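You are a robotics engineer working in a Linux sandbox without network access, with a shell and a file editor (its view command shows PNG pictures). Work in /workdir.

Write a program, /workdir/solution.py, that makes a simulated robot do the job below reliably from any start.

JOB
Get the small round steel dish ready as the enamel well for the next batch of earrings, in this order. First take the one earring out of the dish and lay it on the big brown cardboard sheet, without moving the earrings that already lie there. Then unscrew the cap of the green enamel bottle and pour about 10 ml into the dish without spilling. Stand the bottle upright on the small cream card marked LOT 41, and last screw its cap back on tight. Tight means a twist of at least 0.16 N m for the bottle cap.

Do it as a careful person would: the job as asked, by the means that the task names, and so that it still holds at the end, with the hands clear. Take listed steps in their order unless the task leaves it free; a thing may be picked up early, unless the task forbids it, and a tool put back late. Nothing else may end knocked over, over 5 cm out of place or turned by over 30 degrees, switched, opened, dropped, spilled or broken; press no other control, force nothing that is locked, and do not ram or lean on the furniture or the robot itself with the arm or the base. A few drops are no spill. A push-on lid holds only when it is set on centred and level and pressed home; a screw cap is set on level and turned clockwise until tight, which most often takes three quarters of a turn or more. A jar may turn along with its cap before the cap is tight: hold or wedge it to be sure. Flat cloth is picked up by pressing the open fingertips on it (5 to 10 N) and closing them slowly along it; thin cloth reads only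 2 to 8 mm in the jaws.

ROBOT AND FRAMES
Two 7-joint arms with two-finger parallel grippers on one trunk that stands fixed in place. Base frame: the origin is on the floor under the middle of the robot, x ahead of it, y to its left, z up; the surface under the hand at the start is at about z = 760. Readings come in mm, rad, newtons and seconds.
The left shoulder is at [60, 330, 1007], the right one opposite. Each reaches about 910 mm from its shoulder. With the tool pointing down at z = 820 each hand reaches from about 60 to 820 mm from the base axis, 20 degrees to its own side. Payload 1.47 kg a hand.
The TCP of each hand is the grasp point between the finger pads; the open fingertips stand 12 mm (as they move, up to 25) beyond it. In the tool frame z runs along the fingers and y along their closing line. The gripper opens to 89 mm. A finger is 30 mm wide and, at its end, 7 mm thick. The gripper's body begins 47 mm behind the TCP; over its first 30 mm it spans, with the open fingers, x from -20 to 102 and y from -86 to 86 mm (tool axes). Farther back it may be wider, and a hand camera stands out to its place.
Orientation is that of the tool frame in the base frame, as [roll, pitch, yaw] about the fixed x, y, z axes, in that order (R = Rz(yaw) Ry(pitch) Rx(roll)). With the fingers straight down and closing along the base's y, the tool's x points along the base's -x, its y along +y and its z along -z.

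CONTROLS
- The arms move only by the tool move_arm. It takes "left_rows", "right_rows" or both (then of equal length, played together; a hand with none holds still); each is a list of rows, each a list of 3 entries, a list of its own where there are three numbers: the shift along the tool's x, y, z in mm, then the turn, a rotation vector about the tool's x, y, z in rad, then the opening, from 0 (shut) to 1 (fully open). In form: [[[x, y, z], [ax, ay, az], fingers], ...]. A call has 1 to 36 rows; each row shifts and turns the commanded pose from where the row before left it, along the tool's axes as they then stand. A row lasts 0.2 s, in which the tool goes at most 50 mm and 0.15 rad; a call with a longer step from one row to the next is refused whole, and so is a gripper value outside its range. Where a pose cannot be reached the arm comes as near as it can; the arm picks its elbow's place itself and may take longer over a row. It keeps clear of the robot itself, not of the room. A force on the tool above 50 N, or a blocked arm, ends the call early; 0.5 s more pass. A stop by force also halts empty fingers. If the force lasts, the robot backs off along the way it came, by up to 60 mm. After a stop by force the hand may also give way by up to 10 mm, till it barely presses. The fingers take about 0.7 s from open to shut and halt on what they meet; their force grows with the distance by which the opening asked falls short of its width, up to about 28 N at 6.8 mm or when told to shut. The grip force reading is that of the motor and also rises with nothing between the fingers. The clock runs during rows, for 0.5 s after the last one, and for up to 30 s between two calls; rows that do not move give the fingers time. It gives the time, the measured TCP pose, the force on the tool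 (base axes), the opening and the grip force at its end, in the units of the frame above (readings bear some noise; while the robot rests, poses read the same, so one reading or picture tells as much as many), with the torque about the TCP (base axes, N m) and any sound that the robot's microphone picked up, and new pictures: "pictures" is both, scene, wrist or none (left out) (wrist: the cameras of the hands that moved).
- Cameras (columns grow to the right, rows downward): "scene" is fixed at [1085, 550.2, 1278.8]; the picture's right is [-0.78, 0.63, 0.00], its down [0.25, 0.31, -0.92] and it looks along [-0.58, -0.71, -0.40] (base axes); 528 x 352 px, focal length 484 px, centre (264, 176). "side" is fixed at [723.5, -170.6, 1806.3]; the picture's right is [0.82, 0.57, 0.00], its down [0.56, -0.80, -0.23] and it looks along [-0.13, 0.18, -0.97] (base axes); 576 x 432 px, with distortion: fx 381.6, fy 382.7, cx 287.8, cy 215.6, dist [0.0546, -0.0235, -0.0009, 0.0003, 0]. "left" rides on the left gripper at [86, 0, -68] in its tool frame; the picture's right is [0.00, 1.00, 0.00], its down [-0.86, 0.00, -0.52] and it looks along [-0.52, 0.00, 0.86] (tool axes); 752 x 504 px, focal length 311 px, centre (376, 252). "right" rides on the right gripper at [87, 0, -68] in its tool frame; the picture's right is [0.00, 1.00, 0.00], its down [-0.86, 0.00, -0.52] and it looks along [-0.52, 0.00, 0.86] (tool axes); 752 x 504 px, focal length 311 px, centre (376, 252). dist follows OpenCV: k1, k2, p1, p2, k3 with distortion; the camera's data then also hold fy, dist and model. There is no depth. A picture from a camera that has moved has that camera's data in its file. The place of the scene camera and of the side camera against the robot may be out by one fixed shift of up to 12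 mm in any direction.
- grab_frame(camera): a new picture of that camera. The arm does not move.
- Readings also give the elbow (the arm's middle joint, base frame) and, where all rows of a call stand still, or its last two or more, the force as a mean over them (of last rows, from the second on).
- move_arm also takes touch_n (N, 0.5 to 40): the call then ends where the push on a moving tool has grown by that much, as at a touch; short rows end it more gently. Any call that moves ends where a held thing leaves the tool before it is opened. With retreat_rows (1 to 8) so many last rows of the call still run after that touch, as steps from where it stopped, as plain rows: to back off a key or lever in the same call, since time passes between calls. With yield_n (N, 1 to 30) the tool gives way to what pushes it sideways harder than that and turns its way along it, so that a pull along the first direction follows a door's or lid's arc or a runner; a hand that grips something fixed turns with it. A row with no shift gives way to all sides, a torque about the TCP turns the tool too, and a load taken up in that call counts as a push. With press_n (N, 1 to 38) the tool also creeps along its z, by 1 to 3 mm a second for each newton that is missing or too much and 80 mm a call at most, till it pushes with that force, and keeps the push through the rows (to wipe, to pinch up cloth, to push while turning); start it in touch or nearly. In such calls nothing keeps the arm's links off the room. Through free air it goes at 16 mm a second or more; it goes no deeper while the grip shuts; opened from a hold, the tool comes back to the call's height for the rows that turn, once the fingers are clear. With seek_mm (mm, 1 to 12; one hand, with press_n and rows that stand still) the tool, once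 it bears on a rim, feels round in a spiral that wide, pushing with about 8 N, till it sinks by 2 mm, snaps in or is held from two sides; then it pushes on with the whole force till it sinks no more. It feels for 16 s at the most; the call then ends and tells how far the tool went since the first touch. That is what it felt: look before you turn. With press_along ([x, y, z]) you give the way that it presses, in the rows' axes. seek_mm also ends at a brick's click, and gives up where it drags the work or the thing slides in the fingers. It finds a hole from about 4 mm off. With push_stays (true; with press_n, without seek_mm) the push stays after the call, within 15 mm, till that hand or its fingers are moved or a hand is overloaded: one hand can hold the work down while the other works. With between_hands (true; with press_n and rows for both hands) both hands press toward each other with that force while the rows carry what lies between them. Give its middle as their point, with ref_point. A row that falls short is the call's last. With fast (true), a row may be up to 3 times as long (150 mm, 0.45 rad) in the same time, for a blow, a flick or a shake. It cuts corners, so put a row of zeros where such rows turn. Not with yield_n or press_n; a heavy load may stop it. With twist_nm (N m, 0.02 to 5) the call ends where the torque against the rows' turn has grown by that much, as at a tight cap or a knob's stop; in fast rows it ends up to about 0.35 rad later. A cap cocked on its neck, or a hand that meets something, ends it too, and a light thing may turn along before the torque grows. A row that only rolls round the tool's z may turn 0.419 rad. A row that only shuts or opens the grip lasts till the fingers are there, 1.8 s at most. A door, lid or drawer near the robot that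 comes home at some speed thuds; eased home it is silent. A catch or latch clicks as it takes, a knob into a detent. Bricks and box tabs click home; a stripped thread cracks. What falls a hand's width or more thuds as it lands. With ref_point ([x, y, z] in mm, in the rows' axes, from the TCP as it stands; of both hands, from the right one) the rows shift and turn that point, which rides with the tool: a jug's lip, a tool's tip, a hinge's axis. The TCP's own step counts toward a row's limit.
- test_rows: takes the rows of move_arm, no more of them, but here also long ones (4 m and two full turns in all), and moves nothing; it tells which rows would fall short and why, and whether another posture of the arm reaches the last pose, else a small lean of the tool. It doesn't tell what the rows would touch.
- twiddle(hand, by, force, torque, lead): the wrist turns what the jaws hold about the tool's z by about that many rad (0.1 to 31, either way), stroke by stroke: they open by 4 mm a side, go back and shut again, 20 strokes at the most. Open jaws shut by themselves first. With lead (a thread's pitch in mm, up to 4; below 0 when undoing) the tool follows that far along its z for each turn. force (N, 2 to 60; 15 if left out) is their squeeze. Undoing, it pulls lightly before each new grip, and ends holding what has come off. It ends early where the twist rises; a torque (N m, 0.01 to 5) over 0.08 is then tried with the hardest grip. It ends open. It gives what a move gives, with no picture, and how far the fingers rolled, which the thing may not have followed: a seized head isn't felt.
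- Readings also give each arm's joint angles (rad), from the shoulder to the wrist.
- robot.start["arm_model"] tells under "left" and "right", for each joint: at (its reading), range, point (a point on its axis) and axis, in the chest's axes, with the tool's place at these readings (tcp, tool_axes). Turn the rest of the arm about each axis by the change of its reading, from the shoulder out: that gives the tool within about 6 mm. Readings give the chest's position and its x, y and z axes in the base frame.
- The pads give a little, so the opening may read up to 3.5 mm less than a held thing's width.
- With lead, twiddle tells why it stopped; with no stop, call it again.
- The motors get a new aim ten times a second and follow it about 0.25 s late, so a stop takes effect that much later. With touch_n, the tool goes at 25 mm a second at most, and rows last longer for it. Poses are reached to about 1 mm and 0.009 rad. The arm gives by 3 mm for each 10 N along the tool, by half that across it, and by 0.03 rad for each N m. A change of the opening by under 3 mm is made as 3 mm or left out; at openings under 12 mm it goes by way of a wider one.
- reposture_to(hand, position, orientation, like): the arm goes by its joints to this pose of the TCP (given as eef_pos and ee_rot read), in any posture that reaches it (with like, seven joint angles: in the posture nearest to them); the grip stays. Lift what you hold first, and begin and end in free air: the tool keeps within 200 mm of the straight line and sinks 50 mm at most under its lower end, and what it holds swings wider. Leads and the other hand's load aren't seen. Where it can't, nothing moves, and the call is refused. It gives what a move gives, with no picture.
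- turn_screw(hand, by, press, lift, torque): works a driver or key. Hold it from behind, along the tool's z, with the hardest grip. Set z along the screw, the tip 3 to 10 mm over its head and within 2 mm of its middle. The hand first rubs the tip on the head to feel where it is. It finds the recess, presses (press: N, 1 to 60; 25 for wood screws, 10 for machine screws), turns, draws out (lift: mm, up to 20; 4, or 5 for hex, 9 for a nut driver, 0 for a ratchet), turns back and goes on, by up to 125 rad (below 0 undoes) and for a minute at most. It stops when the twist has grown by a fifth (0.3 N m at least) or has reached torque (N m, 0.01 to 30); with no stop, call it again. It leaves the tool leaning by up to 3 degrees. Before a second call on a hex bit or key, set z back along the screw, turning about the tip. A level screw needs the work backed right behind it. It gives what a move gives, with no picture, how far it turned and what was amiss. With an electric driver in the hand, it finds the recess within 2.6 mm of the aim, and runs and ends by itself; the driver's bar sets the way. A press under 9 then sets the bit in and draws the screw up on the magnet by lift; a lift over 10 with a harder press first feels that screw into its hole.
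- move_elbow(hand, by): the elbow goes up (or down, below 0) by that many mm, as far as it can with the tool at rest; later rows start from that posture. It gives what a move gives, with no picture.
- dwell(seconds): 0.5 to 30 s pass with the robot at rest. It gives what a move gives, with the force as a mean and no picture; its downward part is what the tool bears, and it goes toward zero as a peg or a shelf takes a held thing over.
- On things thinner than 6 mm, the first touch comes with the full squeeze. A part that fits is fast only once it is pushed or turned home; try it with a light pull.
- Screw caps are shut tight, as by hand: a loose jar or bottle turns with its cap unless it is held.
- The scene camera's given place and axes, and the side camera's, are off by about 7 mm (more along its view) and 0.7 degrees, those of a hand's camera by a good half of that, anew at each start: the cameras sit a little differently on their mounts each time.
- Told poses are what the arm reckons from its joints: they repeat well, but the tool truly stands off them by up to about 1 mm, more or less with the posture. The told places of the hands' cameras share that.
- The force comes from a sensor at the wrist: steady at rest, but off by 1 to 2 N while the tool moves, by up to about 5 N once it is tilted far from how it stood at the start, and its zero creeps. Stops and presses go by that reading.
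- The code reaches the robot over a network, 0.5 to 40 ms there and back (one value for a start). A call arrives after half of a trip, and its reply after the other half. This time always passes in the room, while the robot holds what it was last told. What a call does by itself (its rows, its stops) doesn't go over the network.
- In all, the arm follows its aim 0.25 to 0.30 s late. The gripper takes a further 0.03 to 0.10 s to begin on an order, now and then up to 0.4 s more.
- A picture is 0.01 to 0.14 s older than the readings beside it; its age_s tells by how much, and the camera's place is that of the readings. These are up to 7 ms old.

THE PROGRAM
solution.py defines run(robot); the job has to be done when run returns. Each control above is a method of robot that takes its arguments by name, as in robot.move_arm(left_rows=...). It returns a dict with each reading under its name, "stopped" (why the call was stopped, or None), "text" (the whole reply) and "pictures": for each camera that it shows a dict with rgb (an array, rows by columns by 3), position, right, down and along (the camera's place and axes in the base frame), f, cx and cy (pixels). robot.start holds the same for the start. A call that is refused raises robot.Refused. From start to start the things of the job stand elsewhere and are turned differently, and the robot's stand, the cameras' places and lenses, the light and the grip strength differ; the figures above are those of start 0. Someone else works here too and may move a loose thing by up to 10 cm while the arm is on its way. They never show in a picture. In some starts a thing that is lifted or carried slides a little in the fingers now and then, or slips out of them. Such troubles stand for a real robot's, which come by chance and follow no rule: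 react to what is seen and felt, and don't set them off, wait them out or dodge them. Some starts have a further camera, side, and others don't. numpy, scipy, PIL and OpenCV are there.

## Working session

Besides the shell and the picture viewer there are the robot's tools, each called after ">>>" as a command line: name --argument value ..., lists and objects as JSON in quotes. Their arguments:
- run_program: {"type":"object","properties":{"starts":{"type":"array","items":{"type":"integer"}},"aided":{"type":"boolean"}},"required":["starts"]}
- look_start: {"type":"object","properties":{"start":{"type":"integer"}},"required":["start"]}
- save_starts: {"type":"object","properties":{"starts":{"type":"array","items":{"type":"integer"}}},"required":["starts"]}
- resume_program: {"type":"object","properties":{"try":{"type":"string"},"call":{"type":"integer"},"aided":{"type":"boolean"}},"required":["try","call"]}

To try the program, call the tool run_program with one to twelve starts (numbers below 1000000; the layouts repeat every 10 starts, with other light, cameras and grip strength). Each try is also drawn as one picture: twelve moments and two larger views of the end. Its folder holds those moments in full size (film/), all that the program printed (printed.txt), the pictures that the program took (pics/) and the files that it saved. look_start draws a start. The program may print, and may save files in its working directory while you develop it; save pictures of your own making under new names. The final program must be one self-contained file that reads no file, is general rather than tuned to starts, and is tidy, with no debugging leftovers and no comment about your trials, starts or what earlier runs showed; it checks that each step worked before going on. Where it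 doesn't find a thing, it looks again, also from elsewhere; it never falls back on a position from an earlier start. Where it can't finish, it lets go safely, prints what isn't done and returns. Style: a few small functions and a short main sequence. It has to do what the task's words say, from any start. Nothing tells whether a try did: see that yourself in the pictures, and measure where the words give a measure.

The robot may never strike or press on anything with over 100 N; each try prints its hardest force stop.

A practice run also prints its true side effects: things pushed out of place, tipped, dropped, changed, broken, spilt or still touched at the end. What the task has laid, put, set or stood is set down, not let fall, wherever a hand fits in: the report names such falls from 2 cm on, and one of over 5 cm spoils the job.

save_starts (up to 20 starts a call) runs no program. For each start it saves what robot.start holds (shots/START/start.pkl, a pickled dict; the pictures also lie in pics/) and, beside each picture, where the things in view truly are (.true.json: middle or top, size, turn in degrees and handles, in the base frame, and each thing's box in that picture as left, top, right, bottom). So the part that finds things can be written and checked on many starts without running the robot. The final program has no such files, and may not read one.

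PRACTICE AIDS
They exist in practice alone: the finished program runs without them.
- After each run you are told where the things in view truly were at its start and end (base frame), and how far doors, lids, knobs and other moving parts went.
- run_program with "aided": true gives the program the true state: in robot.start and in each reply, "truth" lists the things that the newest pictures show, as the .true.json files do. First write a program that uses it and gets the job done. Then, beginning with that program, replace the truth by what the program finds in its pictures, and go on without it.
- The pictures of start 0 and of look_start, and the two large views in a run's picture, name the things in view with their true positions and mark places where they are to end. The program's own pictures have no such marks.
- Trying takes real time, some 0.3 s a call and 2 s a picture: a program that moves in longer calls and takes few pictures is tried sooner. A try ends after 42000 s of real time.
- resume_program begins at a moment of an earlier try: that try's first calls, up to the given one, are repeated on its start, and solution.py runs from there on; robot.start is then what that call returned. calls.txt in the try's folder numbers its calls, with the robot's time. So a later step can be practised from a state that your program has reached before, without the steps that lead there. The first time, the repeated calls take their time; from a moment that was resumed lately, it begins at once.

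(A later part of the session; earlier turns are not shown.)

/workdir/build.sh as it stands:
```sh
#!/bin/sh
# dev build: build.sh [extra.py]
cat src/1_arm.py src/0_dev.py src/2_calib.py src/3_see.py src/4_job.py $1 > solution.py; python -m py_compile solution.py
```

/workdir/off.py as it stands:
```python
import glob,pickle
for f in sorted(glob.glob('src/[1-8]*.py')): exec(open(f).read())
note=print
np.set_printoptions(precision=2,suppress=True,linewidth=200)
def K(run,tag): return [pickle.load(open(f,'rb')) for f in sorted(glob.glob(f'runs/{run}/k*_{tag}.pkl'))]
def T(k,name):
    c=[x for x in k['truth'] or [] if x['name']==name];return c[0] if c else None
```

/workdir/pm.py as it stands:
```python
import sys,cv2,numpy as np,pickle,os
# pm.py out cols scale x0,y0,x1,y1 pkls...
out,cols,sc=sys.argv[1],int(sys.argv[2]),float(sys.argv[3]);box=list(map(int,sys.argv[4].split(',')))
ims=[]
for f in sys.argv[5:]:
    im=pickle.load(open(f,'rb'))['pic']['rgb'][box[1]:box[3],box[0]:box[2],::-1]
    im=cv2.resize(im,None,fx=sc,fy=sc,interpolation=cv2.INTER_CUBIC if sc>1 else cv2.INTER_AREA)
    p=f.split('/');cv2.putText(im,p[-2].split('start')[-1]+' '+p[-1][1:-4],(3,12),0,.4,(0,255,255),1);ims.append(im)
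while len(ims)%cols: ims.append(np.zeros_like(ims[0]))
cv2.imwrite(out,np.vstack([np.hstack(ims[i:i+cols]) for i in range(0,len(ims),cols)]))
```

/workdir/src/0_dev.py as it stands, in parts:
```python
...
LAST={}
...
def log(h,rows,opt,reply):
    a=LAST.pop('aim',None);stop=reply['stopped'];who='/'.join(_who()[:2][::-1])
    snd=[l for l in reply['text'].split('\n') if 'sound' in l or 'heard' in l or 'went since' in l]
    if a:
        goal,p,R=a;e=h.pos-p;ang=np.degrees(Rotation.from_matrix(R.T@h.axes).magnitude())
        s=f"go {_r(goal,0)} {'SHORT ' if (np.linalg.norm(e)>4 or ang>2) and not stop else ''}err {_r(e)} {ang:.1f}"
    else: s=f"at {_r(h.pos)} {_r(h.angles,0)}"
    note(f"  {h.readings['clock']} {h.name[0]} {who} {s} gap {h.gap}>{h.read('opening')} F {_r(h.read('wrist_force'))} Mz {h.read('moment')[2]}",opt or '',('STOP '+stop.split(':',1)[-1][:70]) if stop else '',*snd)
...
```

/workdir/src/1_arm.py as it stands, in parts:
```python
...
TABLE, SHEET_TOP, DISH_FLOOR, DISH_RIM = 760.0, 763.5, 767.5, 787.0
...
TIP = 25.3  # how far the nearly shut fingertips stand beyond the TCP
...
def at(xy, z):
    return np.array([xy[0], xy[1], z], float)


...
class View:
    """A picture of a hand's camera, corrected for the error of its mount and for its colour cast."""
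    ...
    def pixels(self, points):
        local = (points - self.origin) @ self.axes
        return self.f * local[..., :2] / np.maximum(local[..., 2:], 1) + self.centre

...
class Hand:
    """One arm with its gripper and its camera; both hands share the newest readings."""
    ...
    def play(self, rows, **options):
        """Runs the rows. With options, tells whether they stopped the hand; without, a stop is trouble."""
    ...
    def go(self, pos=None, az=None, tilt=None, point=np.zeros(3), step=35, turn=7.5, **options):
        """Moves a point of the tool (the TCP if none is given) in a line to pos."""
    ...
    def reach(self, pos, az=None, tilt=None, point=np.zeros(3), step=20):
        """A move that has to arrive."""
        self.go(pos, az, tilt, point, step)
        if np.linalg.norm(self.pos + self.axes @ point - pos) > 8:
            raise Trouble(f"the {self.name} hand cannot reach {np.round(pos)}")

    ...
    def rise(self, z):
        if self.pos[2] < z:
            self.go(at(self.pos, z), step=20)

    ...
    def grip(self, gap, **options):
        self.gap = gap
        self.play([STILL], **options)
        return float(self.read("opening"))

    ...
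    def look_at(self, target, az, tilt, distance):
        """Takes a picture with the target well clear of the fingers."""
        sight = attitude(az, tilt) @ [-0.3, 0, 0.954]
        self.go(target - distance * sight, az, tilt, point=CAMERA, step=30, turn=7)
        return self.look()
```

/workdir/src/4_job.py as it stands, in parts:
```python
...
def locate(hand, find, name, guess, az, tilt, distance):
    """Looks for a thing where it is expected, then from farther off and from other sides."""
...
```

```bash
cd /workdir; grep -H "TROUBLE\|left the tool" runs/022_*/log.txt | cut -c1-260; grep -H "pinch_earring/grip" runs/022_*/log.txt | cut -c6-170
```

```text
runs/022_start46/log.txt:  43.6 r pinch_earring/grip at [593.3, -58.7, 797.7] [8.0, 0.0] gap 0>0.0 F [-0.2, -0.1, 2.2] Mz 0.0 {'press_n': 4} STOP  the held thing left the tool; the commanded pose is now the measured 
runs/022_start46/log.txt:!! TROUBLE carry_earring the fingers missed the earring
022_start44/log.txt:  40.8 r pinch_earring/grip at [593.9, -109.0, 794.8] [-8.0, 0.0] gap 0>4.4 F [1.0, -0.1, 7.1] Mz 0.02 {'press_n': 4} 
022_start45/log.txt:  42.3 r pinch_earring/grip at [590.5, -109.7, 795.9] [-8.0, 0.0] gap 0>5.7 F [-0.9, -0.5, 6.9] Mz -0.01 {'press_n': 4} 
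022_start46/log.txt:  43.6 r pinch_earring/grip at [593.3, -58.7, 797.7] [8.0, 0.0] gap 0>0.0 F [-0.2, -0.1, 2.2] Mz 0.0 {'press_n': 4} STOP  the held thing left the
022_start46/log.txt:  57.5 r pinch_earring/grip at [594.2, -66.0, 796.3] [0.0, 1.0] gap 0>5.7 F [0.7, -0.9, 9.0] Mz 0.01 {'press_n': 4} 
022_start47/log.txt:  46.0 r pinch_earring/grip at [640.8, -61.0, 795.2] [-8.0, 0.0] gap 0>6.0 F [0.4, 0.0, 4.1] Mz 0.0 {'press_n': 4} 
022_start48/log.txt:  40.8 r pinch_earring/grip at [591.5, -58.3, 791.8] [-4.0, 0.0] gap 0>5.9 F [-0.2, 0.4, 3.4] Mz 0.0 {'press_n': 4} 
022_start49/log.txt:  43.9 r pinch_earring/grip at [590.5, -10.6, 795.7] [-8.0, 0.0] gap 0>5.2 F [1.3, 0.6, 5.6] Mz 0.0 {'press_n': 4} 
022_start50/log.txt:  43.2 r pinch_earring/grip at [591.3, -60.9, 792.5] [-8.0, 0.0] gap 0>6.0 F [1.4, 0.2, 4.1] Mz 0.0 {'press_n': 4} 
022_start51/log.txt:  41.1 r pinch_earring/grip at [640.3, -59.6, 796.0] [-8.0, 1.0] gap 0>5.5 F [-0.2, -0.6, 8.8] Mz 0.01 {'press_n': 4} 
022_start52/log.txt:  41.2 r pinch_earring/grip at [590.8, -59.9, 793.4] [-4.0, 0.0] gap 0>6.0 F [0.7, -1.0, 5.7] Mz 0.0 {'press_n': 4} 
022_start53/log.txt:  40.8 r pinch_earring/grip at [642.2, -110.7, 795.4] [-8.0, 0.0] gap 0>5.1 F [-0.5, 0.2, 6.9] Mz -0.01 {'press_n': 4} 
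022_start54/log.txt:  41.7 r pinch_earring/grip at [591.7, -110.2, 796.3] [-4.0, 0.0] gap 0>5.6 F [-0.6, -1.0, 6.1] Mz -0.01 {'press_n': 4} 
022_start55/log.txt:  41.6 r pinch_earring/grip at [593.5, -110.6, 795.8] [-8.0, 0.0] gap 0>5.2 F [1.1, 0.6, 5.6] Mz 0.02 {'press_n': 4} 
```

```bash
cd /workdir; cat > mv.py <<'E'
import sys,glob,re,numpy as np
for f in sorted(sum((glob.glob(f'runs/{p}*/log.txt') for p in sys.argv[1:]),[])):
    last={};held=False
    for l in open(f):
        if 'lift_by_cap/grip' in l: held=True
        m=re.match(r'\s+TRUE (.*) \((.*)\)',l)
        if m:
            n=m[1];v=np.array(eval(m[2]),float)
            if n in last and n!='green earring' and not(held and 'bottle' in n) and np.linalg.norm(v[:2]-last[n][:2])>12: print(f,n,last[n],v)
            last[n]=v
E
python mv.py 013 014 019 022; grep -B6 -A3 "left the tool" runs/014_start28/log.txt runs/014_start32/log.txt runs/013_start29/log.txt runs/014_start27/log.txt | cut -c6-200; ls runs/014_start28 runs/014_start32 | tr '\n' ' '
```

```text
runs/019_start20/log.txt steel dish [590. -60. 774.  90.   0.] [597. -50. 774.  88.   0.]
runs/022_start48/log.txt steel dish [590. -60. 774.  90.   0.] [593. -44. 774.  88.   0.]
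014_start28/log.txt-  119.6 l unscrew/grip at [386.3, -147.6, 868.2] [474.0, 0.0] gap 36>36.4 F [0.2, -0.4, 0.1] Mz 0.0  
014_start28/log.txt-  122.3 l open_bottle/unscrew go [387.0, -148.0, 868.0, 397.0, 0.0] err [-0.0, -0.6, 0.6] 0.5 gap 36>36.4 F [0.2, -0.4, 0.3] Mz 0.0  
014_start28/log.txt-  123.3 l unscrew/grip at [387.2, -149.1, 868.4] [397.0, 0.0] gap 0>26.5 F [1.7, -1.7, 1.0] Mz -0.01  
014_start28/log.txt-  126.1 l open_bottle/unscrew go [387.0, -148.0, 869.0, 473.0, 0.0] err [0.2, -0.0, 0.1] 0.2 gap 0>26.5 F [2.2, -3.0, 0.1] Mz 0.0  
014_start28/log.txt-  128.5 l open_bottle/unscrew go [387.0, -148.0, 878.0, 474.0, -0.0] err [-0.3, 0.2, -1.2] 0.3 gap 0>26.5 F [2.1, -3.3, -1.3] Mz -0.01 {'touch_n': 4} 
014_start28/log.txt-  129.6 l unscrew/rise go [387.0, -148.0, 925.0, 474.0, 0.0] err [-0.4, 1.2, 0.4] 0.4 gap 0>26.5 F [-0.1, -0.6, -0.3] Mz 0.0  
014_start28/log.txt:  131.9 l open_bottle go [360.0, 200.0, 925.0, 430.0, 0.0] err [2.1, -25.4, -0.8] 3.2 gap 0>0.0 F [0.1, -0.5, 0.2] Mz 0.01  STOP  the held thing left the tool; the commanded p

014_start32/log.txt-      bottle [802.6  65.3] 1.0 0.0
014_start32/log.txt-  70.0 l fetch_bottle/lift_by_cap go [792.0, 69.0, 873.0, 340.0, 32.0] err [0.2, -0.0, 0.0] 0.2 gap 42>41.9 F [0.2, 0.0, 0.0] Mz 0.0  
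014_start32/log.txt-    pic 17 fetch_bottle-lift_by_cap 
014_start32/log.txt-      bottle [802.   65.5] 0.98 0.0
014_start32/log.txt-  71.8 l fetch_bottle/lift_by_cap go [802.0, 65.0, 850.0, 340.0, 32.0] err [0.1, -0.2, 0.5] 0.3 gap 42>41.9 F [0.5, -0.4, -0.1] Mz 0.02 {'touch_n': 4} 
014_start32/log.txt-  73.3 l lift_by_cap/grip at [796.2, 67.9, 860.4] [340.0, 32.0] gap 0>26.4 F [0.2, 0.0, -0.1] Mz 0.02  
014_start32/log.txt:  75.0 l open_bottle/fetch_bottle go [802.0, 66.0, 975.0, 340.0, 32.0] err [-1.2, -0.0, -21.7] 0.1 gap 0>0.0 F [0.0, -0.3, -0.1] Mz 0.02  STOP  the held thing left the tool; t
014_start32/log.txt:!! TROUBLE fetch_bottle stopped in row 6 (left hand): the held thing left the tool; the commanded pose is now the measured one
014_start32/log.txt-  76.4 l lift_by_cap/locate go [727.0, 92.0, 1068.0, 340.0, 35.0] err [-0.3, -0.1, -0.2] 0.2 gap 42>41.9 F [0.0, -0.4, 0.4] Mz 0.04  
014_start32/log.txt-     TRUE green enamel bottle (806.0, 131.0, 777.0, -10.0, 90)
014_start32/log.txt-    pic 18 lift_by_cap-locate 

013_start29/log.txt-      bottle [678.2 253.2] 0.92 0.0
013_start29/log.txt-  70.5 l fetch_bottle/lift_by_cap go [674.0, 254.0, 876.0, 353.0, 10.0] err [-0.3, 0.1, -0.4] 0.3 gap 42>41.6 F [-0.2, -0.2, 0.5] Mz -0.01  
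013_start29/log.txt-    pic 17 fetch_bottle-lift_by_cap 
013_start29/log.txt-      bottle [678.3 253.3] 0.82 0.0
013_start29/log.txt-  72.4 l fetch_bottle/lift_by_cap go [678.0, 253.0, 850.0, 353.0, 10.0] err [0.0, 0.4, 0.4] 0.3 gap 42>41.6 F [-0.5, -0.2, 0.3] Mz 0.02 {'touch_n': 4} 
013_start29/log.txt-  73.6 l lift_by_cap/grip at [676.3, 253.6, 862.2] [353.0, 10.0] gap 0>26.5 F [-0.3, -0.2, 0.3] Mz -0.01  
013_start29/log.txt:  75.2 l fetch_bottle/lift_by_cap go [678.0, 253.0, 975.0, 353.0, 10.0] err [-0.2, 0.3, -43.6] 0.1 gap 0>0.0 F [-0.6, -0.3, 0.0] Mz 0.0  STOP  the held thing left the tool; th
013_start29/log.txt:!! TROUBLE fetch_bottle stopped in row 5 (left hand): the held thing left the tool; the commanded pose is now the measured one
013_start29/log.txt-  77.0 l lift_by_cap/locate go [601.0, 263.0, 1068.0, 353.0, 35.0] err [-0.3, 0.1, -0.3] 0.3 gap 42>41.6 F [-0.8, -0.6, 0.1] Mz 0.05  
013_start29/log.txt-     TRUE green enamel bottle (677.0, 255.0, 806.0, 138.0, 0)
013_start29/log.txt-    pic 18 lift_by_cap-locate 

014_start27/log.txt-    pic 13 carry_earring-locate 
014_start27/log.txt-      spot [ 753.  -105.   763.5] 72.0
014_start27/log.txt-  47.3 r carry_earring/lay_earring go [753.0, -105.0, 800.0, 18.0, 20.0] err [0.7, -0.7, -0.9] 0.5 gap 0>0.0 F [0.0, -0.1, -0.7] Mz -0.01  
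014_start27/log.txt-     TRUE green earring (746.0, -110.0, 769.0, 84.0, 43)
014_start27/log.txt-    pic 14 carry_earring-lay_earring 
014_start27/log.txt-!! TROUBLE carry_earring the cardboard sheet has moved
014_start27/log.txt:  48.1 r carry_earring/rise go [745.0, -108.0, 835.0, 18.0, 20.0] err [-0.5, -0.3, -4.4] 0.3 gap 0>0.0 F [0.2, 0.1, -0.8] Mz -0.01  STOP  the held thing left the tool; the com
014_start27/log.txt:!! TROUBLE carry_earring stopped in row 1 (right hand): the held thing left the tool; the commanded pose is now the measured one
014_start27/log.txt-  48.8 r carry_earring/rise go [745.0, -109.0, 835.0, 18.0, 20.0] err [-0.2, 0.3, -0.3] 0.1 gap 0>0.0 F [0.2, 0.3, -0.6] Mz -0.01  
014_start27/log.txt-  50.3 r carry_earring/locate go [743.0, -108.0, 993.0, 18.0, 20.0] err [-0.3, -0.4, -0.4] 0.1 gap 24>24.0 F [0.0, 0.2, -0.4] Mz -0.01  
014_start27/log.txt-     TRUE green earring (747.0, -115.0, 765.0, 92.0, 14)
runs/014_start28: calls.txt film film.png k001_look_around-survey.pkl k002_look_around-survey.pkl k003_look_around-survey.pkl k004_look_around-survey.pkl k005_look_around-survey.pkl k006_look_around-survey.pkl k007_move_earring-locate.pkl k008_carry_earring-locate.pkl k009_look_at_earring-locate.pkl k010_carry_earring-look_at_earring.pkl k011_carry_earring-pinch_earring.pkl k012_carry_earring-lay_earring.pkl k013_look_at_earring-locate.pkl k014_carry_earring-look_at_earring.pkl k015_lift_by_cap-locate.pkl k016_fetch_bottle-lift_by_cap.pkl k017_fetch_bottle-lift_by_cap.pkl k018_hold_bottle-locate.pkl k019_open_bottle-hold_bottle.pkl k020_open_bottle-hold_bottle.pkl k021_unscrew-come_over_neck.pkl log.txt pics printed.txt solution.py state0.pkl state1.pkl  runs/014_start32: calls.txt film film.png k001_look_around-survey.pkl k002_look_around-survey.pkl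 k003_look_around-survey.pkl k004_look_around-survey.pkl k005_look_around-survey.pkl k006_look_around-survey.pkl k007_move_earring-locate.pkl k008_carry_earring-locate.pkl k009_look_at_earring-locate.pkl k010_carry_earring-look_at_earring.pkl k011_carry_earring-pinch_earring.pkl k012_carry_earring-lay_earring.pkl k013_look_at_earring-locate.pkl k014_carry_earring-look_at_earring.pkl k015_lift_by_cap-locate.pkl k016_fetch_bottle-lift_by_cap.pkl k017_fetch_bottle-lift_by_cap.pkl k018_lift_by_cap-locate.pkl k019_lift_by_cap-locate.pkl k020_lift_by_cap-locate.pkl k021_lift_by_cap-locate.pkl k022_lift_by_cap-locate.pkl k023_lift_by_cap-locate.pkl k024_lift_by_cap-locate.pkl k025_lift_by_cap-locate.pkl k026_lift_by_cap-locate.pkl k027_lift_by_cap-locate.pkl k028_lift_by_cap-locate.pkl k029_lift_by_cap-locate.pkl k030_lift_by_cap-locate.pkl k031_lift_by_cap-locate.pkl k032_lift_by_cap-locate.pkl k033_lift_by_cap-locate.pkl k034_lift_by_cap-locate.pkl k035_lift_by_cap-locate.pkl k036_lift_by_cap-locate.pkl k037_lift_by_cap-locate.pkl k038_lift_by_cap-locate.pkl k039_lift_by_cap-locate.pkl k040_lift_by_cap-locate.pkl k041_lift_by_cap-locate.pkl log.txt pics printed.txt solution.py state0.pkl state1.pkl 
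```

```bash
cd /workdir
python - <<'E'
import pickle
k=pickle.load(open('runs/014_start32/k018_lift_by_cap-locate.pkl','rb'))
for t in k['truth']:
    if 'green enamel' in t['name'] or t['centre'][2]<800 and 'cap' in t['name'] or 'red en' in t['name'] or 'thinner' in t['name']: print(t)
E
sed -n 1,40p kin.py; python pm.py v/a.png 2 0.8 0,0,752,504 runs/014_start32/k01[89]*.pkl
```

```text
{'name': 'green enamel bottle', 'centre': [806.0, 131.0, 777.0], 'size': [33.0, 33.0, 92.0], 'yaw': -10.0, 'tilt': 90, 'foot_top_z': [756.0, 797.0]}
{'name': 'thinner spray bottle', 'centre': [685.0, 87.0, 805.0], 'size': [27.0, 27.0, 90.0], 'yaw': 30.0, 'tilt': 0, 'foot_top_z': [760.0, 850.0]}
{'name': 'red enamel bottle', 'centre': [742.0, 125.0, 800.0], 'size': [33.0, 33.0, 81.0], 'yaw': 90.0, 'tilt': 0, 'foot_top_z': [760.0, 841.0]}
{'name': 'bottle cap', 'centre': [813.0, 172.0, 777.0], 'size': [27.0, 27.0, 15.0], 'yaw': -10.0, 'tilt': 90, 'foot_top_z': [760.0, 793.0]}
from scipy.optimize import least_squares
def fk(model,q,chest=np.array([0,0,1007.])):
    R=np.eye(3);t=np.zeros(3);pts=[]
    for a,p,ax,q0 in zip(q,model['point'],model['axis'],model['at']):
        pts.append(R@p+t+chest)
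        S=rot(ax,a-q0); t=t+R@(p-S@p); R=R@S
    return R@model['tcp']+t+chest, R@np.array(model['tool_axes']).T, np.array(pts)
def ik(model,p,R,q0):
    lo,hi=np.array(model['range']).T
    def res(q):
        a,B,_=fk(model,q)
        return np.r_[a-p,300*Rot.from_matrix(R.T@B).as_rotvec(),.5*(q-q0)]
    s=least_squares(res,np.clip(q0,lo+.06,hi-.06),bounds=(lo+.05,hi-.05))
    return s.x,np.linalg.norm(s.fun[:6])
```

View /workdir/v/a.png

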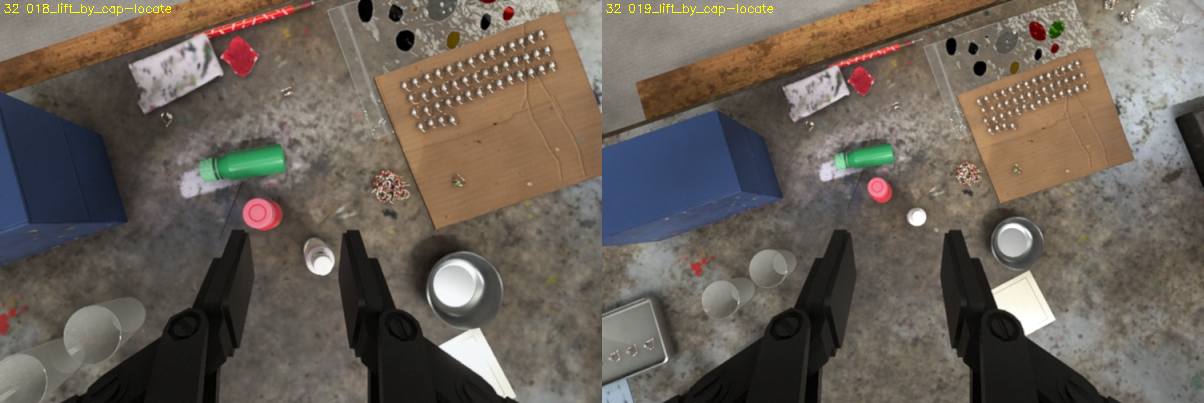

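```bash
cd /workdir; cat > dev.py <<'E'
def resume(robot,src,i):
    readings=dict(robot.start);left,right=Hand(robot,"left",readings),Hand(robot,"right",readings)
    where,left.mount,left.tint,right.mount,right.tint,left.gap,right.gap=pickle.load(open(f'/workdir/runs/{src}/state{i}.pkl','rb'))
    return left,right,where
def out(*a):
    with open('res.txt','a') as f: print(*a,file=f)
def tr(name):
    c=[x for x in LAST['truth'] or [] if x['name']==name];return c[0] if c else None
def loose_cap():
    c=[x for x in LAST['truth'] or [] if x['name']=='bottle cap' and x['centre'][2]<800];return c[0] if c else None
E
cat > e16.py <<'E'
def drops(h,right,where):
    rng=np.random.default_rng(int(abs(h.mount[0])*1000))
    for n in range(10):
        z=[925,925,860,820][n%4];tilt=[0,0,0,0,30,50][n%6]
        h.go([420,130,z],340,tilt);h.grip(60,twist_nm=5);h.go([420,130,930],340,0,twist_nm=5)
        h.look_at(np.array([420,130,TABLE]),340,15,300);c=loose_cap()
        if c is None: out('lost');return
        p=np.array(c['centre'],float)
        h.look_at(p,340,15,170);c=loose_cap();p=np.array(c['centre'],float)
        h.look_at(p,420,15,170)
        out(n,z,tilt,c)
        h.reach(at(p,850),c['yaw']%180+270,0);h.go(at(p,TABLE+TIP+3),step=10,touch_n=3);out('   grip',h.grip(0));h.rise(850)
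STEPS=STEPS[:3]+(('d',drops),)
E
cat dev.py e16.py > v/x.py; ./build.sh v/x.py
```

```text
(no output)
```

>>> run_program --starts '[56,57,58]' --aided true

```text
start 56: the program ran to its end; ended at 319 s after 222 calls; force stops 0; side effects: enamel green/cap tipped; enamel green is still touched; enamel green/cap is still touched; enamel green/cap was dropped, not set down; picture: runs/023_start56/film.png
truly, at the start (base frame, mm): green earring middle [590.0, -60.0, 769.0], turned 90.0 degrees; cardboard sheet middle [758.0, -183.0, 762.0], turned 90.0 degrees; green enamel bottle middle [818.0, 239.0, 806.0], turned -128.0 degrees; steel dish middle [590.0, -60.0, 774.0], turned 90.0 degrees; lot card middle [488.0, -102.0, 760.0], turned 0.0 degrees; bottle cap middle [515.0, 330.0, 852.0], turned 90.0 degrees; bottle cap middle [570.0, 275.0, 852.0], turned 90.0 degrees; black enamel bottle middle [515.0, 330.0, 808.0], turned 90.0 degrees; yellow enamel bottle middle [570.0, 275.0, 808.0], turned 90.0 degrees; bottle cap middle [575.0, 385.0, 852.0], turned 90.0 degrees; bottle cap middle [510.0, 450.0, 864.0], turned -90.0 degrees; white enamel bottle middle [575.0, 385.0, 808.0], turned 90.0 degrees; hardener bottle middle [510.0, 450.0, 814.0], turned -90.0 degrees; spray button middle [685.0, 87.0, 861.0], slid to -0.0 (shut 0.0, open 5.0); thinner spray bottle middle [685.0, 87.0, 805.0], turned 30.0 degrees; mixing cup middle [685.0, 320.0, 786.0], turned 90.0 degrees
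truly, at the end (base frame, mm): green earring middle [704.0, -103.0, 765.0], turned 118.0 degrees; cardboard sheet middle [758.0, -183.0, 762.0], turned 90.0 degrees; green enamel bottle middle [389.0, -152.0, 806.0], turned -126.0 degrees; steel dish middle [592.0, -55.0, 774.0], turned 90.0 degrees; lot card middle [488.0, -102.0, 760.0], turned 0.0 degrees; bottle cap middle [414.0, 186.0, 829.0], turned -126.0 degrees; bottle cap middle [515.0, 330.0, 852.0], turned 90.0 degrees; bottle cap middle [570.0, 275.0, 852.0], turned 90.0 degrees; black enamel bottle middle [515.0, 330.0, 808.0], turned 90.0 degrees; yellow enamel bottle middle [570.0, 275.0, 808.0], turned 90.0 degrees; bottle cap middle [575.0, 385.0, 852.0], turned 90.0 degrees; white enamel bottle middle [575.0, 385.0, 808.0], turned 90.0 degrees; bottle cap middle [510.0, 450.0, 864.0], turned -90.0 degrees; hardener bottle middle [510.0, 450.0, 814.0], turned -90.0 degrees; spray button middle [685.0, 87.0, 861.0], slid to -0.0 (shut 0.0, open 5.0); thinner spray bottle middle [685.0, 87.0, 805.0], turned 30.0 degrees
truly, parts that move: spray button slides from 0 (shut) to 5 (open) mm: -0 at the start, -0 to -0 on the way, -0 at the end; blanks drawer slides from 0 (shut) to 85 (open) mm: -0 at the start, -0 to -0 on the way, -0 at the end
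Done.

start 57: the program ran to its end; ended at 315 s after 222 calls; force stops 0; side effects: enamel green/cap tipped; enamel green is still touched; enamel green/cap is still touched; enamel green/cap was dropped, not set down; picture: runs/023_start57/film.png
truly, at the start (base frame, mm): green earring middle [640.0, -61.0, 769.0], turned 90.0 degrees; cardboard sheet middle [808.0, -184.0, 762.0], turned 90.0 degrees; green enamel bottle middle [542.0, 141.0, 806.0], turned -92.0 degrees; steel dish middle [640.0, -60.0, 774.0], turned 90.0 degrees; lot card middle [542.0, 58.0, 760.0], turned -104.0 degrees; bottle cap middle [542.0, 141.0, 848.0], turned -92.0 degrees; bottle cap middle [565.0, 330.0, 852.0], turned 90.0 degrees; bottle cap middle [620.0, 275.0, 852.0], turned 90.0 degrees; black enamel bottle middle [565.0, 330.0, 808.0], turned 90.0 degrees; spray button middle [735.0, 86.0, 861.0], slid to -0.0 (shut 0.0, open 5.0); bottle cap middle [560.0, 450.0, 864.0], turned -90.0 degrees; yellow enamel bottle middle [620.0, 275.0, 808.0], turned 90.0 degrees; bottle cap middle [625.0, 385.0, 852.0], turned 90.0 degrees; red earring middle [762.0, -34.0, 768.0], turned -22.0 degrees; thinner spray bottle middle [735.0, 86.0, 805.0], turned 30.0 degrees
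truly, at the end (base frame, mm): cardboard sheet middle [808.0, -183.0, 762.0], turned 90.0 degrees; green enamel bottle middle [390.0, -150.0, 806.0], turned -91.0 degrees; steel dish middle [641.0, -55.0, 774.0], turned 90.0 degrees; lot card middle [542.0, 58.0, 760.0], turned -104.0 degrees; bottle cap middle [445.0, 182.0, 829.0], turned -105.0 degrees; bottle cap middle [565.0, 330.0, 852.0], turned 90.0 degrees; black enamel bottle middle [565.0, 330.0, 808.0], turned 90.0 degrees; bottle cap middle [620.0, 275.0, 852.0], turned 90.0 degrees; yellow enamel bottle middle [620.0, 275.0, 808.0], turned 90.0 degrees; bottle cap middle [625.0, 385.0, 852.0], turned 90.0 degrees; white enamel bottle middle [625.0, 385.0, 808.0], turned 90.0 degrees; bottle cap middle [560.0, 450.0, 864.0], turned -90.0 degrees; hardener bottle middle [560.0, 450.0, 814.0], turned -90.0 degrees; spray button middle [735.0, 86.0, 861.0], slid to -0.0 (shut 0.0, open 5.0); thinner spray bottle middle [735.0, 86.0, 805.0], turned 30.0 degrees; mixing cup middle [735.0, 320.0, 786.0], turned 90.0 degrees
truly, parts that move: spray button slides from 0 (shut) to 5 (open) mm: -0 at the start, -0 to -0 on the way, -0 at the end
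Done.

start 58: the program ran to its end; ended at 308 s after 222 calls; force stops 0; side effects: enamel green is still touched; enamel green/cap is still touched; enamel green/cap was dropped, not set down; picture: runs/023_start58/film.png
truly, at the start (base frame, mm): green earring middle [590.0, -60.0, 769.0], turned 90.0 degrees; cardboard sheet middle [758.0, -183.0, 762.0], turned 90.0 degrees; green enamel bottle middle [587.0, 220.0, 806.0], turned 35.0 degrees; steel dish middle [590.0, -60.0, 774.0], turned 90.0 degrees; lot card middle [480.0, 20.0, 760.0], turned 90.0 degrees; bottle cap middle [587.0, 220.0, 848.0], turned 35.0 degrees; bottle cap middle [570.0, 275.0, 852.0], turned 90.0 degrees; bottle cap middle [515.0, 330.0, 852.0], turned 90.0 degrees; yellow enamel bottle middle [570.0, 275.0, 808.0], turned 90.0 degrees; black enamel bottle middle [515.0, 330.0, 808.0], turned 90.0 degrees; bottle cap middle [575.0, 385.0, 852.0], turned 90.0 degrees; spray button middle [685.0, 87.0, 861.0], slid to -0.0 (shut 0.0, open 5.0); bottle cap middle [510.0, 450.0, 864.0], turned -90.0 degrees; white enamel bottle middle [575.0, 385.0, 808.0], turned 90.0 degrees; thinner spray bottle middle [685.0, 87.0, 805.0], turned 30.0 degrees; hardener bottle middle [510.0, 450.0, 814.0], turned -90.0 degrees
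truly, at the end (base frame, mm): green earring middle [704.0, -108.0, 765.0], turned 118.0 degrees; cardboard sheet middle [758.0, -183.0, 762.0], turned 90.0 degrees; green enamel bottle middle [388.0, -151.0, 806.0], turned 33.0 degrees; steel dish middle [592.0, -55.0, 774.0], turned 90.0 degrees; lot card middle [480.0, 20.0, 760.0], turned 90.0 degrees; bottle cap middle [423.0, 144.0, 830.0], turned -110.0 degrees; bottle cap middle [570.0, 275.0, 852.0], turned 90.0 degrees; yellow enamel bottle middle [570.0, 275.0, 808.0], turned 90.0 degrees; bottle cap middle [515.0, 330.0, 852.0], turned 90.0 degrees; black enamel bottle middle [515.0, 330.0, 808.0], turned 90.0 degrees; spray button middle [685.0, 87.0, 861.0], slid to -0.0 (shut 0.0, open 5.0); thinner spray bottle middle [685.0, 87.0, 805.0], turned 30.0 degrees; bottle cap middle [575.0, 385.0, 852.0], turned 90.0 degrees; white enamel bottle middle [575.0, 385.0, 808.0], turned 90.0 degrees; bottle cap middle [510.0, 450.0, 864.0], turned -90.0 degrees; bottle cap middle [742.0, 125.0, 837.0], turned 90.0 degrees
truly, parts that move: spray button slides from 0 (shut) to 5 (open) mm: -0 at the start, -0 to -0 on the way, -0 at the end
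Done.
```

```bash
cd /workdir; for s in 56 57 58; do grep -v grip runs/023_start$s/res.txt | sed "s/'name'.*'centre': //; s/'size'.*'yaw'//; s/'foot.*//" | tr '\n' ';'; echo; done; ls runs/023_start56 | tail -45 | head -8
cat > t12.py <<'E'
from off import *
ims=[]
for s in (56,57,58):
    ks=K(f'023_start{s}','drops')
    for k in ks[1::3]:
        c=[x for x in k['truth'] if x['name']=='bottle cap' and x['centre'][2]<800][0]
        v=View(k['pic'],k['mount'],k['tint']);u=v.pixels(np.array(c['centre'])).astype(int)
        im=cv2.resize(k['pic']['rgb'][u[1]-40:u[1]+40,u[0]-40:u[0]+40,::-1],None,fx=2,fy=2,interpolation=cv2.INTER_CUBIC)
        cv2.putText(im,f"{c['tilt']} {c['yaw']}",(3,12),0,.4,(0,255,255),1);ims.append(im)
cv2.imwrite('v/a.png',np.vstack([np.hstack(ims[i:i+6]) for i in range(0,30,6)]))
E
python t12.py
```

```text
0 925 0 {[408.0, 55.0, 767.0], : -65.0, 'tilt': 180, ;1 925 0 {[407.0, 76.0, 767.0], : -110.0, 'tilt': 180, ;2 860 0 {[406.0, 96.0, 767.0], : -110.0, 'tilt': 180, ;3 820 0 {[418.0, 121.0, 767.0], : -110.0, 'tilt': 180, ;4 925 30 {[516.0, 101.0, 773.0], : -107.0, 'tilt': 90, ;5 925 50 {[370.0, 150.0, 767.0], : -122.0, 'tilt': 180, ;6 860 0 {[419.0, 125.0, 767.0], : -111.0, 'tilt': 180, ;7 820 0 {[424.0, 129.0, 767.0], : -110.0, 'tilt': 180, ;8 925 0 {[405.0, 90.0, 767.0], : -109.0, 'tilt': 180, ;9 925 0 {[414.0, 186.0, 767.0], : -126.0, 'tilt': 180, ;
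0 925 0 {[385.0, 91.0, 767.0], : -171.0, 'tilt': 180, ;1 925 0 {[425.0, 144.0, 767.0], : -110.0, 'tilt': 180, ;2 860 0 {[417.0, 115.0, 767.0], : -110.0, 'tilt': 180, ;3 820 0 {[418.0, 121.0, 767.0], : -110.0, 'tilt': 180, ;4 925 30 {[546.0, 94.0, 768.0], : -113.0, 'tilt': 180, ;5 925 50 {[529.0, 90.0, 768.0], : -109.0, 'tilt': 180, ;6 860 0 {[416.0, 121.0, 767.0], : -110.0, 'tilt': 180, ;7 820 0 {[421.0, 147.0, 767.0], : -109.0, 'tilt': 180, ;8 925 0 {[411.0, 117.0, 767.0], : -110.0, 'tilt': 180, ;9 925 0 {[445.0, 181.0, 767.0], : -105.0, 'tilt': 180, ;
0 925 0 {[413.0, 183.0, 767.0], : 167.0, 'tilt': 180, ;1 925 0 {[433.0, 165.0, 767.0], : 71.0, 'tilt': 180, ;2 860 0 {[427.0, 166.0, 767.0], : 70.0, 'tilt': 180, ;3 820 0 {[420.0, 127.0, 767.0], : 69.0, 'tilt': 180, ;4 925 30 {[525.0, 100.0, 767.0], : 71.0, 'tilt': 180, ;5 925 50 {[605.0, 77.0, 767.0], : 83.0, 'tilt': 0, ;6 860 0 {[414.0, 116.0, 767.0], : 70.0, 'tilt': 0, ;7 820 0 {[427.0, 144.0, 767.0], : 70.0, 'tilt': 0, ;8 925 0 {[366.0, 138.0, 767.0], : 64.0, 'tilt': 180, ;9 925 0 {[422.0, 144.0, 767.0], : -110.0, 'tilt': 0, ;
k016_fetch_bottle-lift_by_cap.pkl
k017_fetch_bottle-lift_by_cap.pkl
k018_hold_bottle-locate.pkl
k019_open_bottle-hold_bottle.pkl
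k020_open_bottle-hold_bottle.pkl
k021_unscrew-come_over_neck.pkl
k022_drops.pkl
k023_drops.pkl
```

View /workdir/v/a.png

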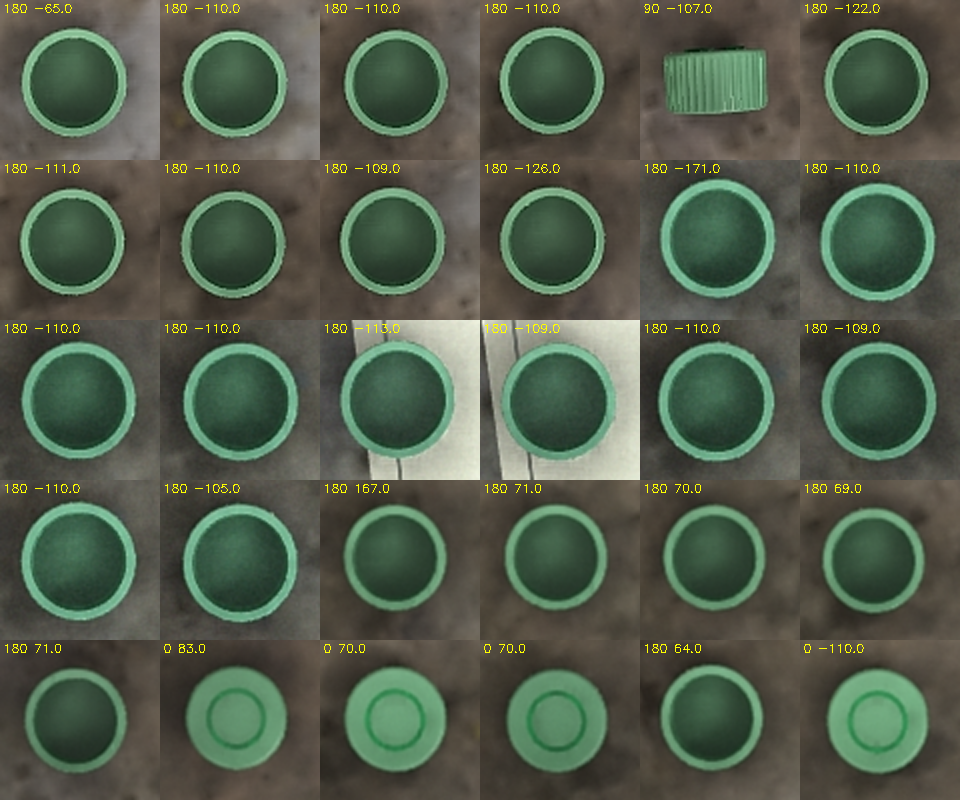

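```bash
cd /workdir
cat > t13.py <<'E'
from off import *
import re
for run in sorted(glob.glob('runs/022*')+glob.glob('runs/023*')+glob.glob('runs/019*')):
    ls=[l for l in open(run+'/log.txt') if l.startswith('   neck')]
    for l,k in zip(ls,K(run[5:],'*come_over_neck')):
        v=[np.array(list(map(float,x.split()))) for x in re.findall(r'\[(.*?)\]',l)]
        t=T(k,'green enamel bottle');c=np.array(t['centre'])[:2]
        print(run[5:],'kin',(v[0][:2]-c).round(1),'seen',(v[1][:2]-c).round(1) if len(v)>1 else None,t['tilt'])
E
python t13.py
```

```text
019_start21 kin [-0.9 -1. ] seen [-1.8  0.6] 0
019_start21 kin [0.4 1.1] seen [-0.  -2.3] 0
019_start26 kin [0.6 0.8] seen [-2.4 -1.3] 0
019_start26 kin [0.7 1.9] seen [ 0.3 -4.6] 0
019_start34 kin [0.1 1.8] seen [-1.5  0.4] 0
019_start34 kin [0.2 2.2] seen [ 1.6 -3.5] 0
022_start44 kin [1.  1.7] seen [-0.6  1.3] 0
022_start45 kin [0.1 0.8] seen [-2.1 -0.5] 0
022_start46 kin [ 1.7 -0.8] seen [0.1 0.6] 0
022_start47 kin [0.7 0.2] seen [-1.   0.2] 0
022_start48 kin [0.4 1.5] seen [-1.7 -0.4] 0
022_start49 kin [1.1 1. ] seen [-1.2  0.2] 0
022_start50 kin [0.3 0.7] seen [-1.2 -1.3] 0
022_start51 kin [-0.1  2.5] seen [-3.   0.1] 0
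022_start52 kin [ 0.3 -0. ] seen [0.2 2.4] 0
022_start53 kin [0.  0.2] seen [-0.3  0.2] 0
022_start54 kin [0.8 1.5] seen [-0.9  1.3] 0
022_start55 kin [ 0.2 -0.3] seen [-1.2  0.4] 0
023_start56 kin [0.9 0.3] seen [-0.8  1.3] 0
023_start57 kin [0.4 1.1] seen [-2.2  0.5] 0
023_start58 kin [0.2 0.1] seen [-0.7  1.4] 0
```

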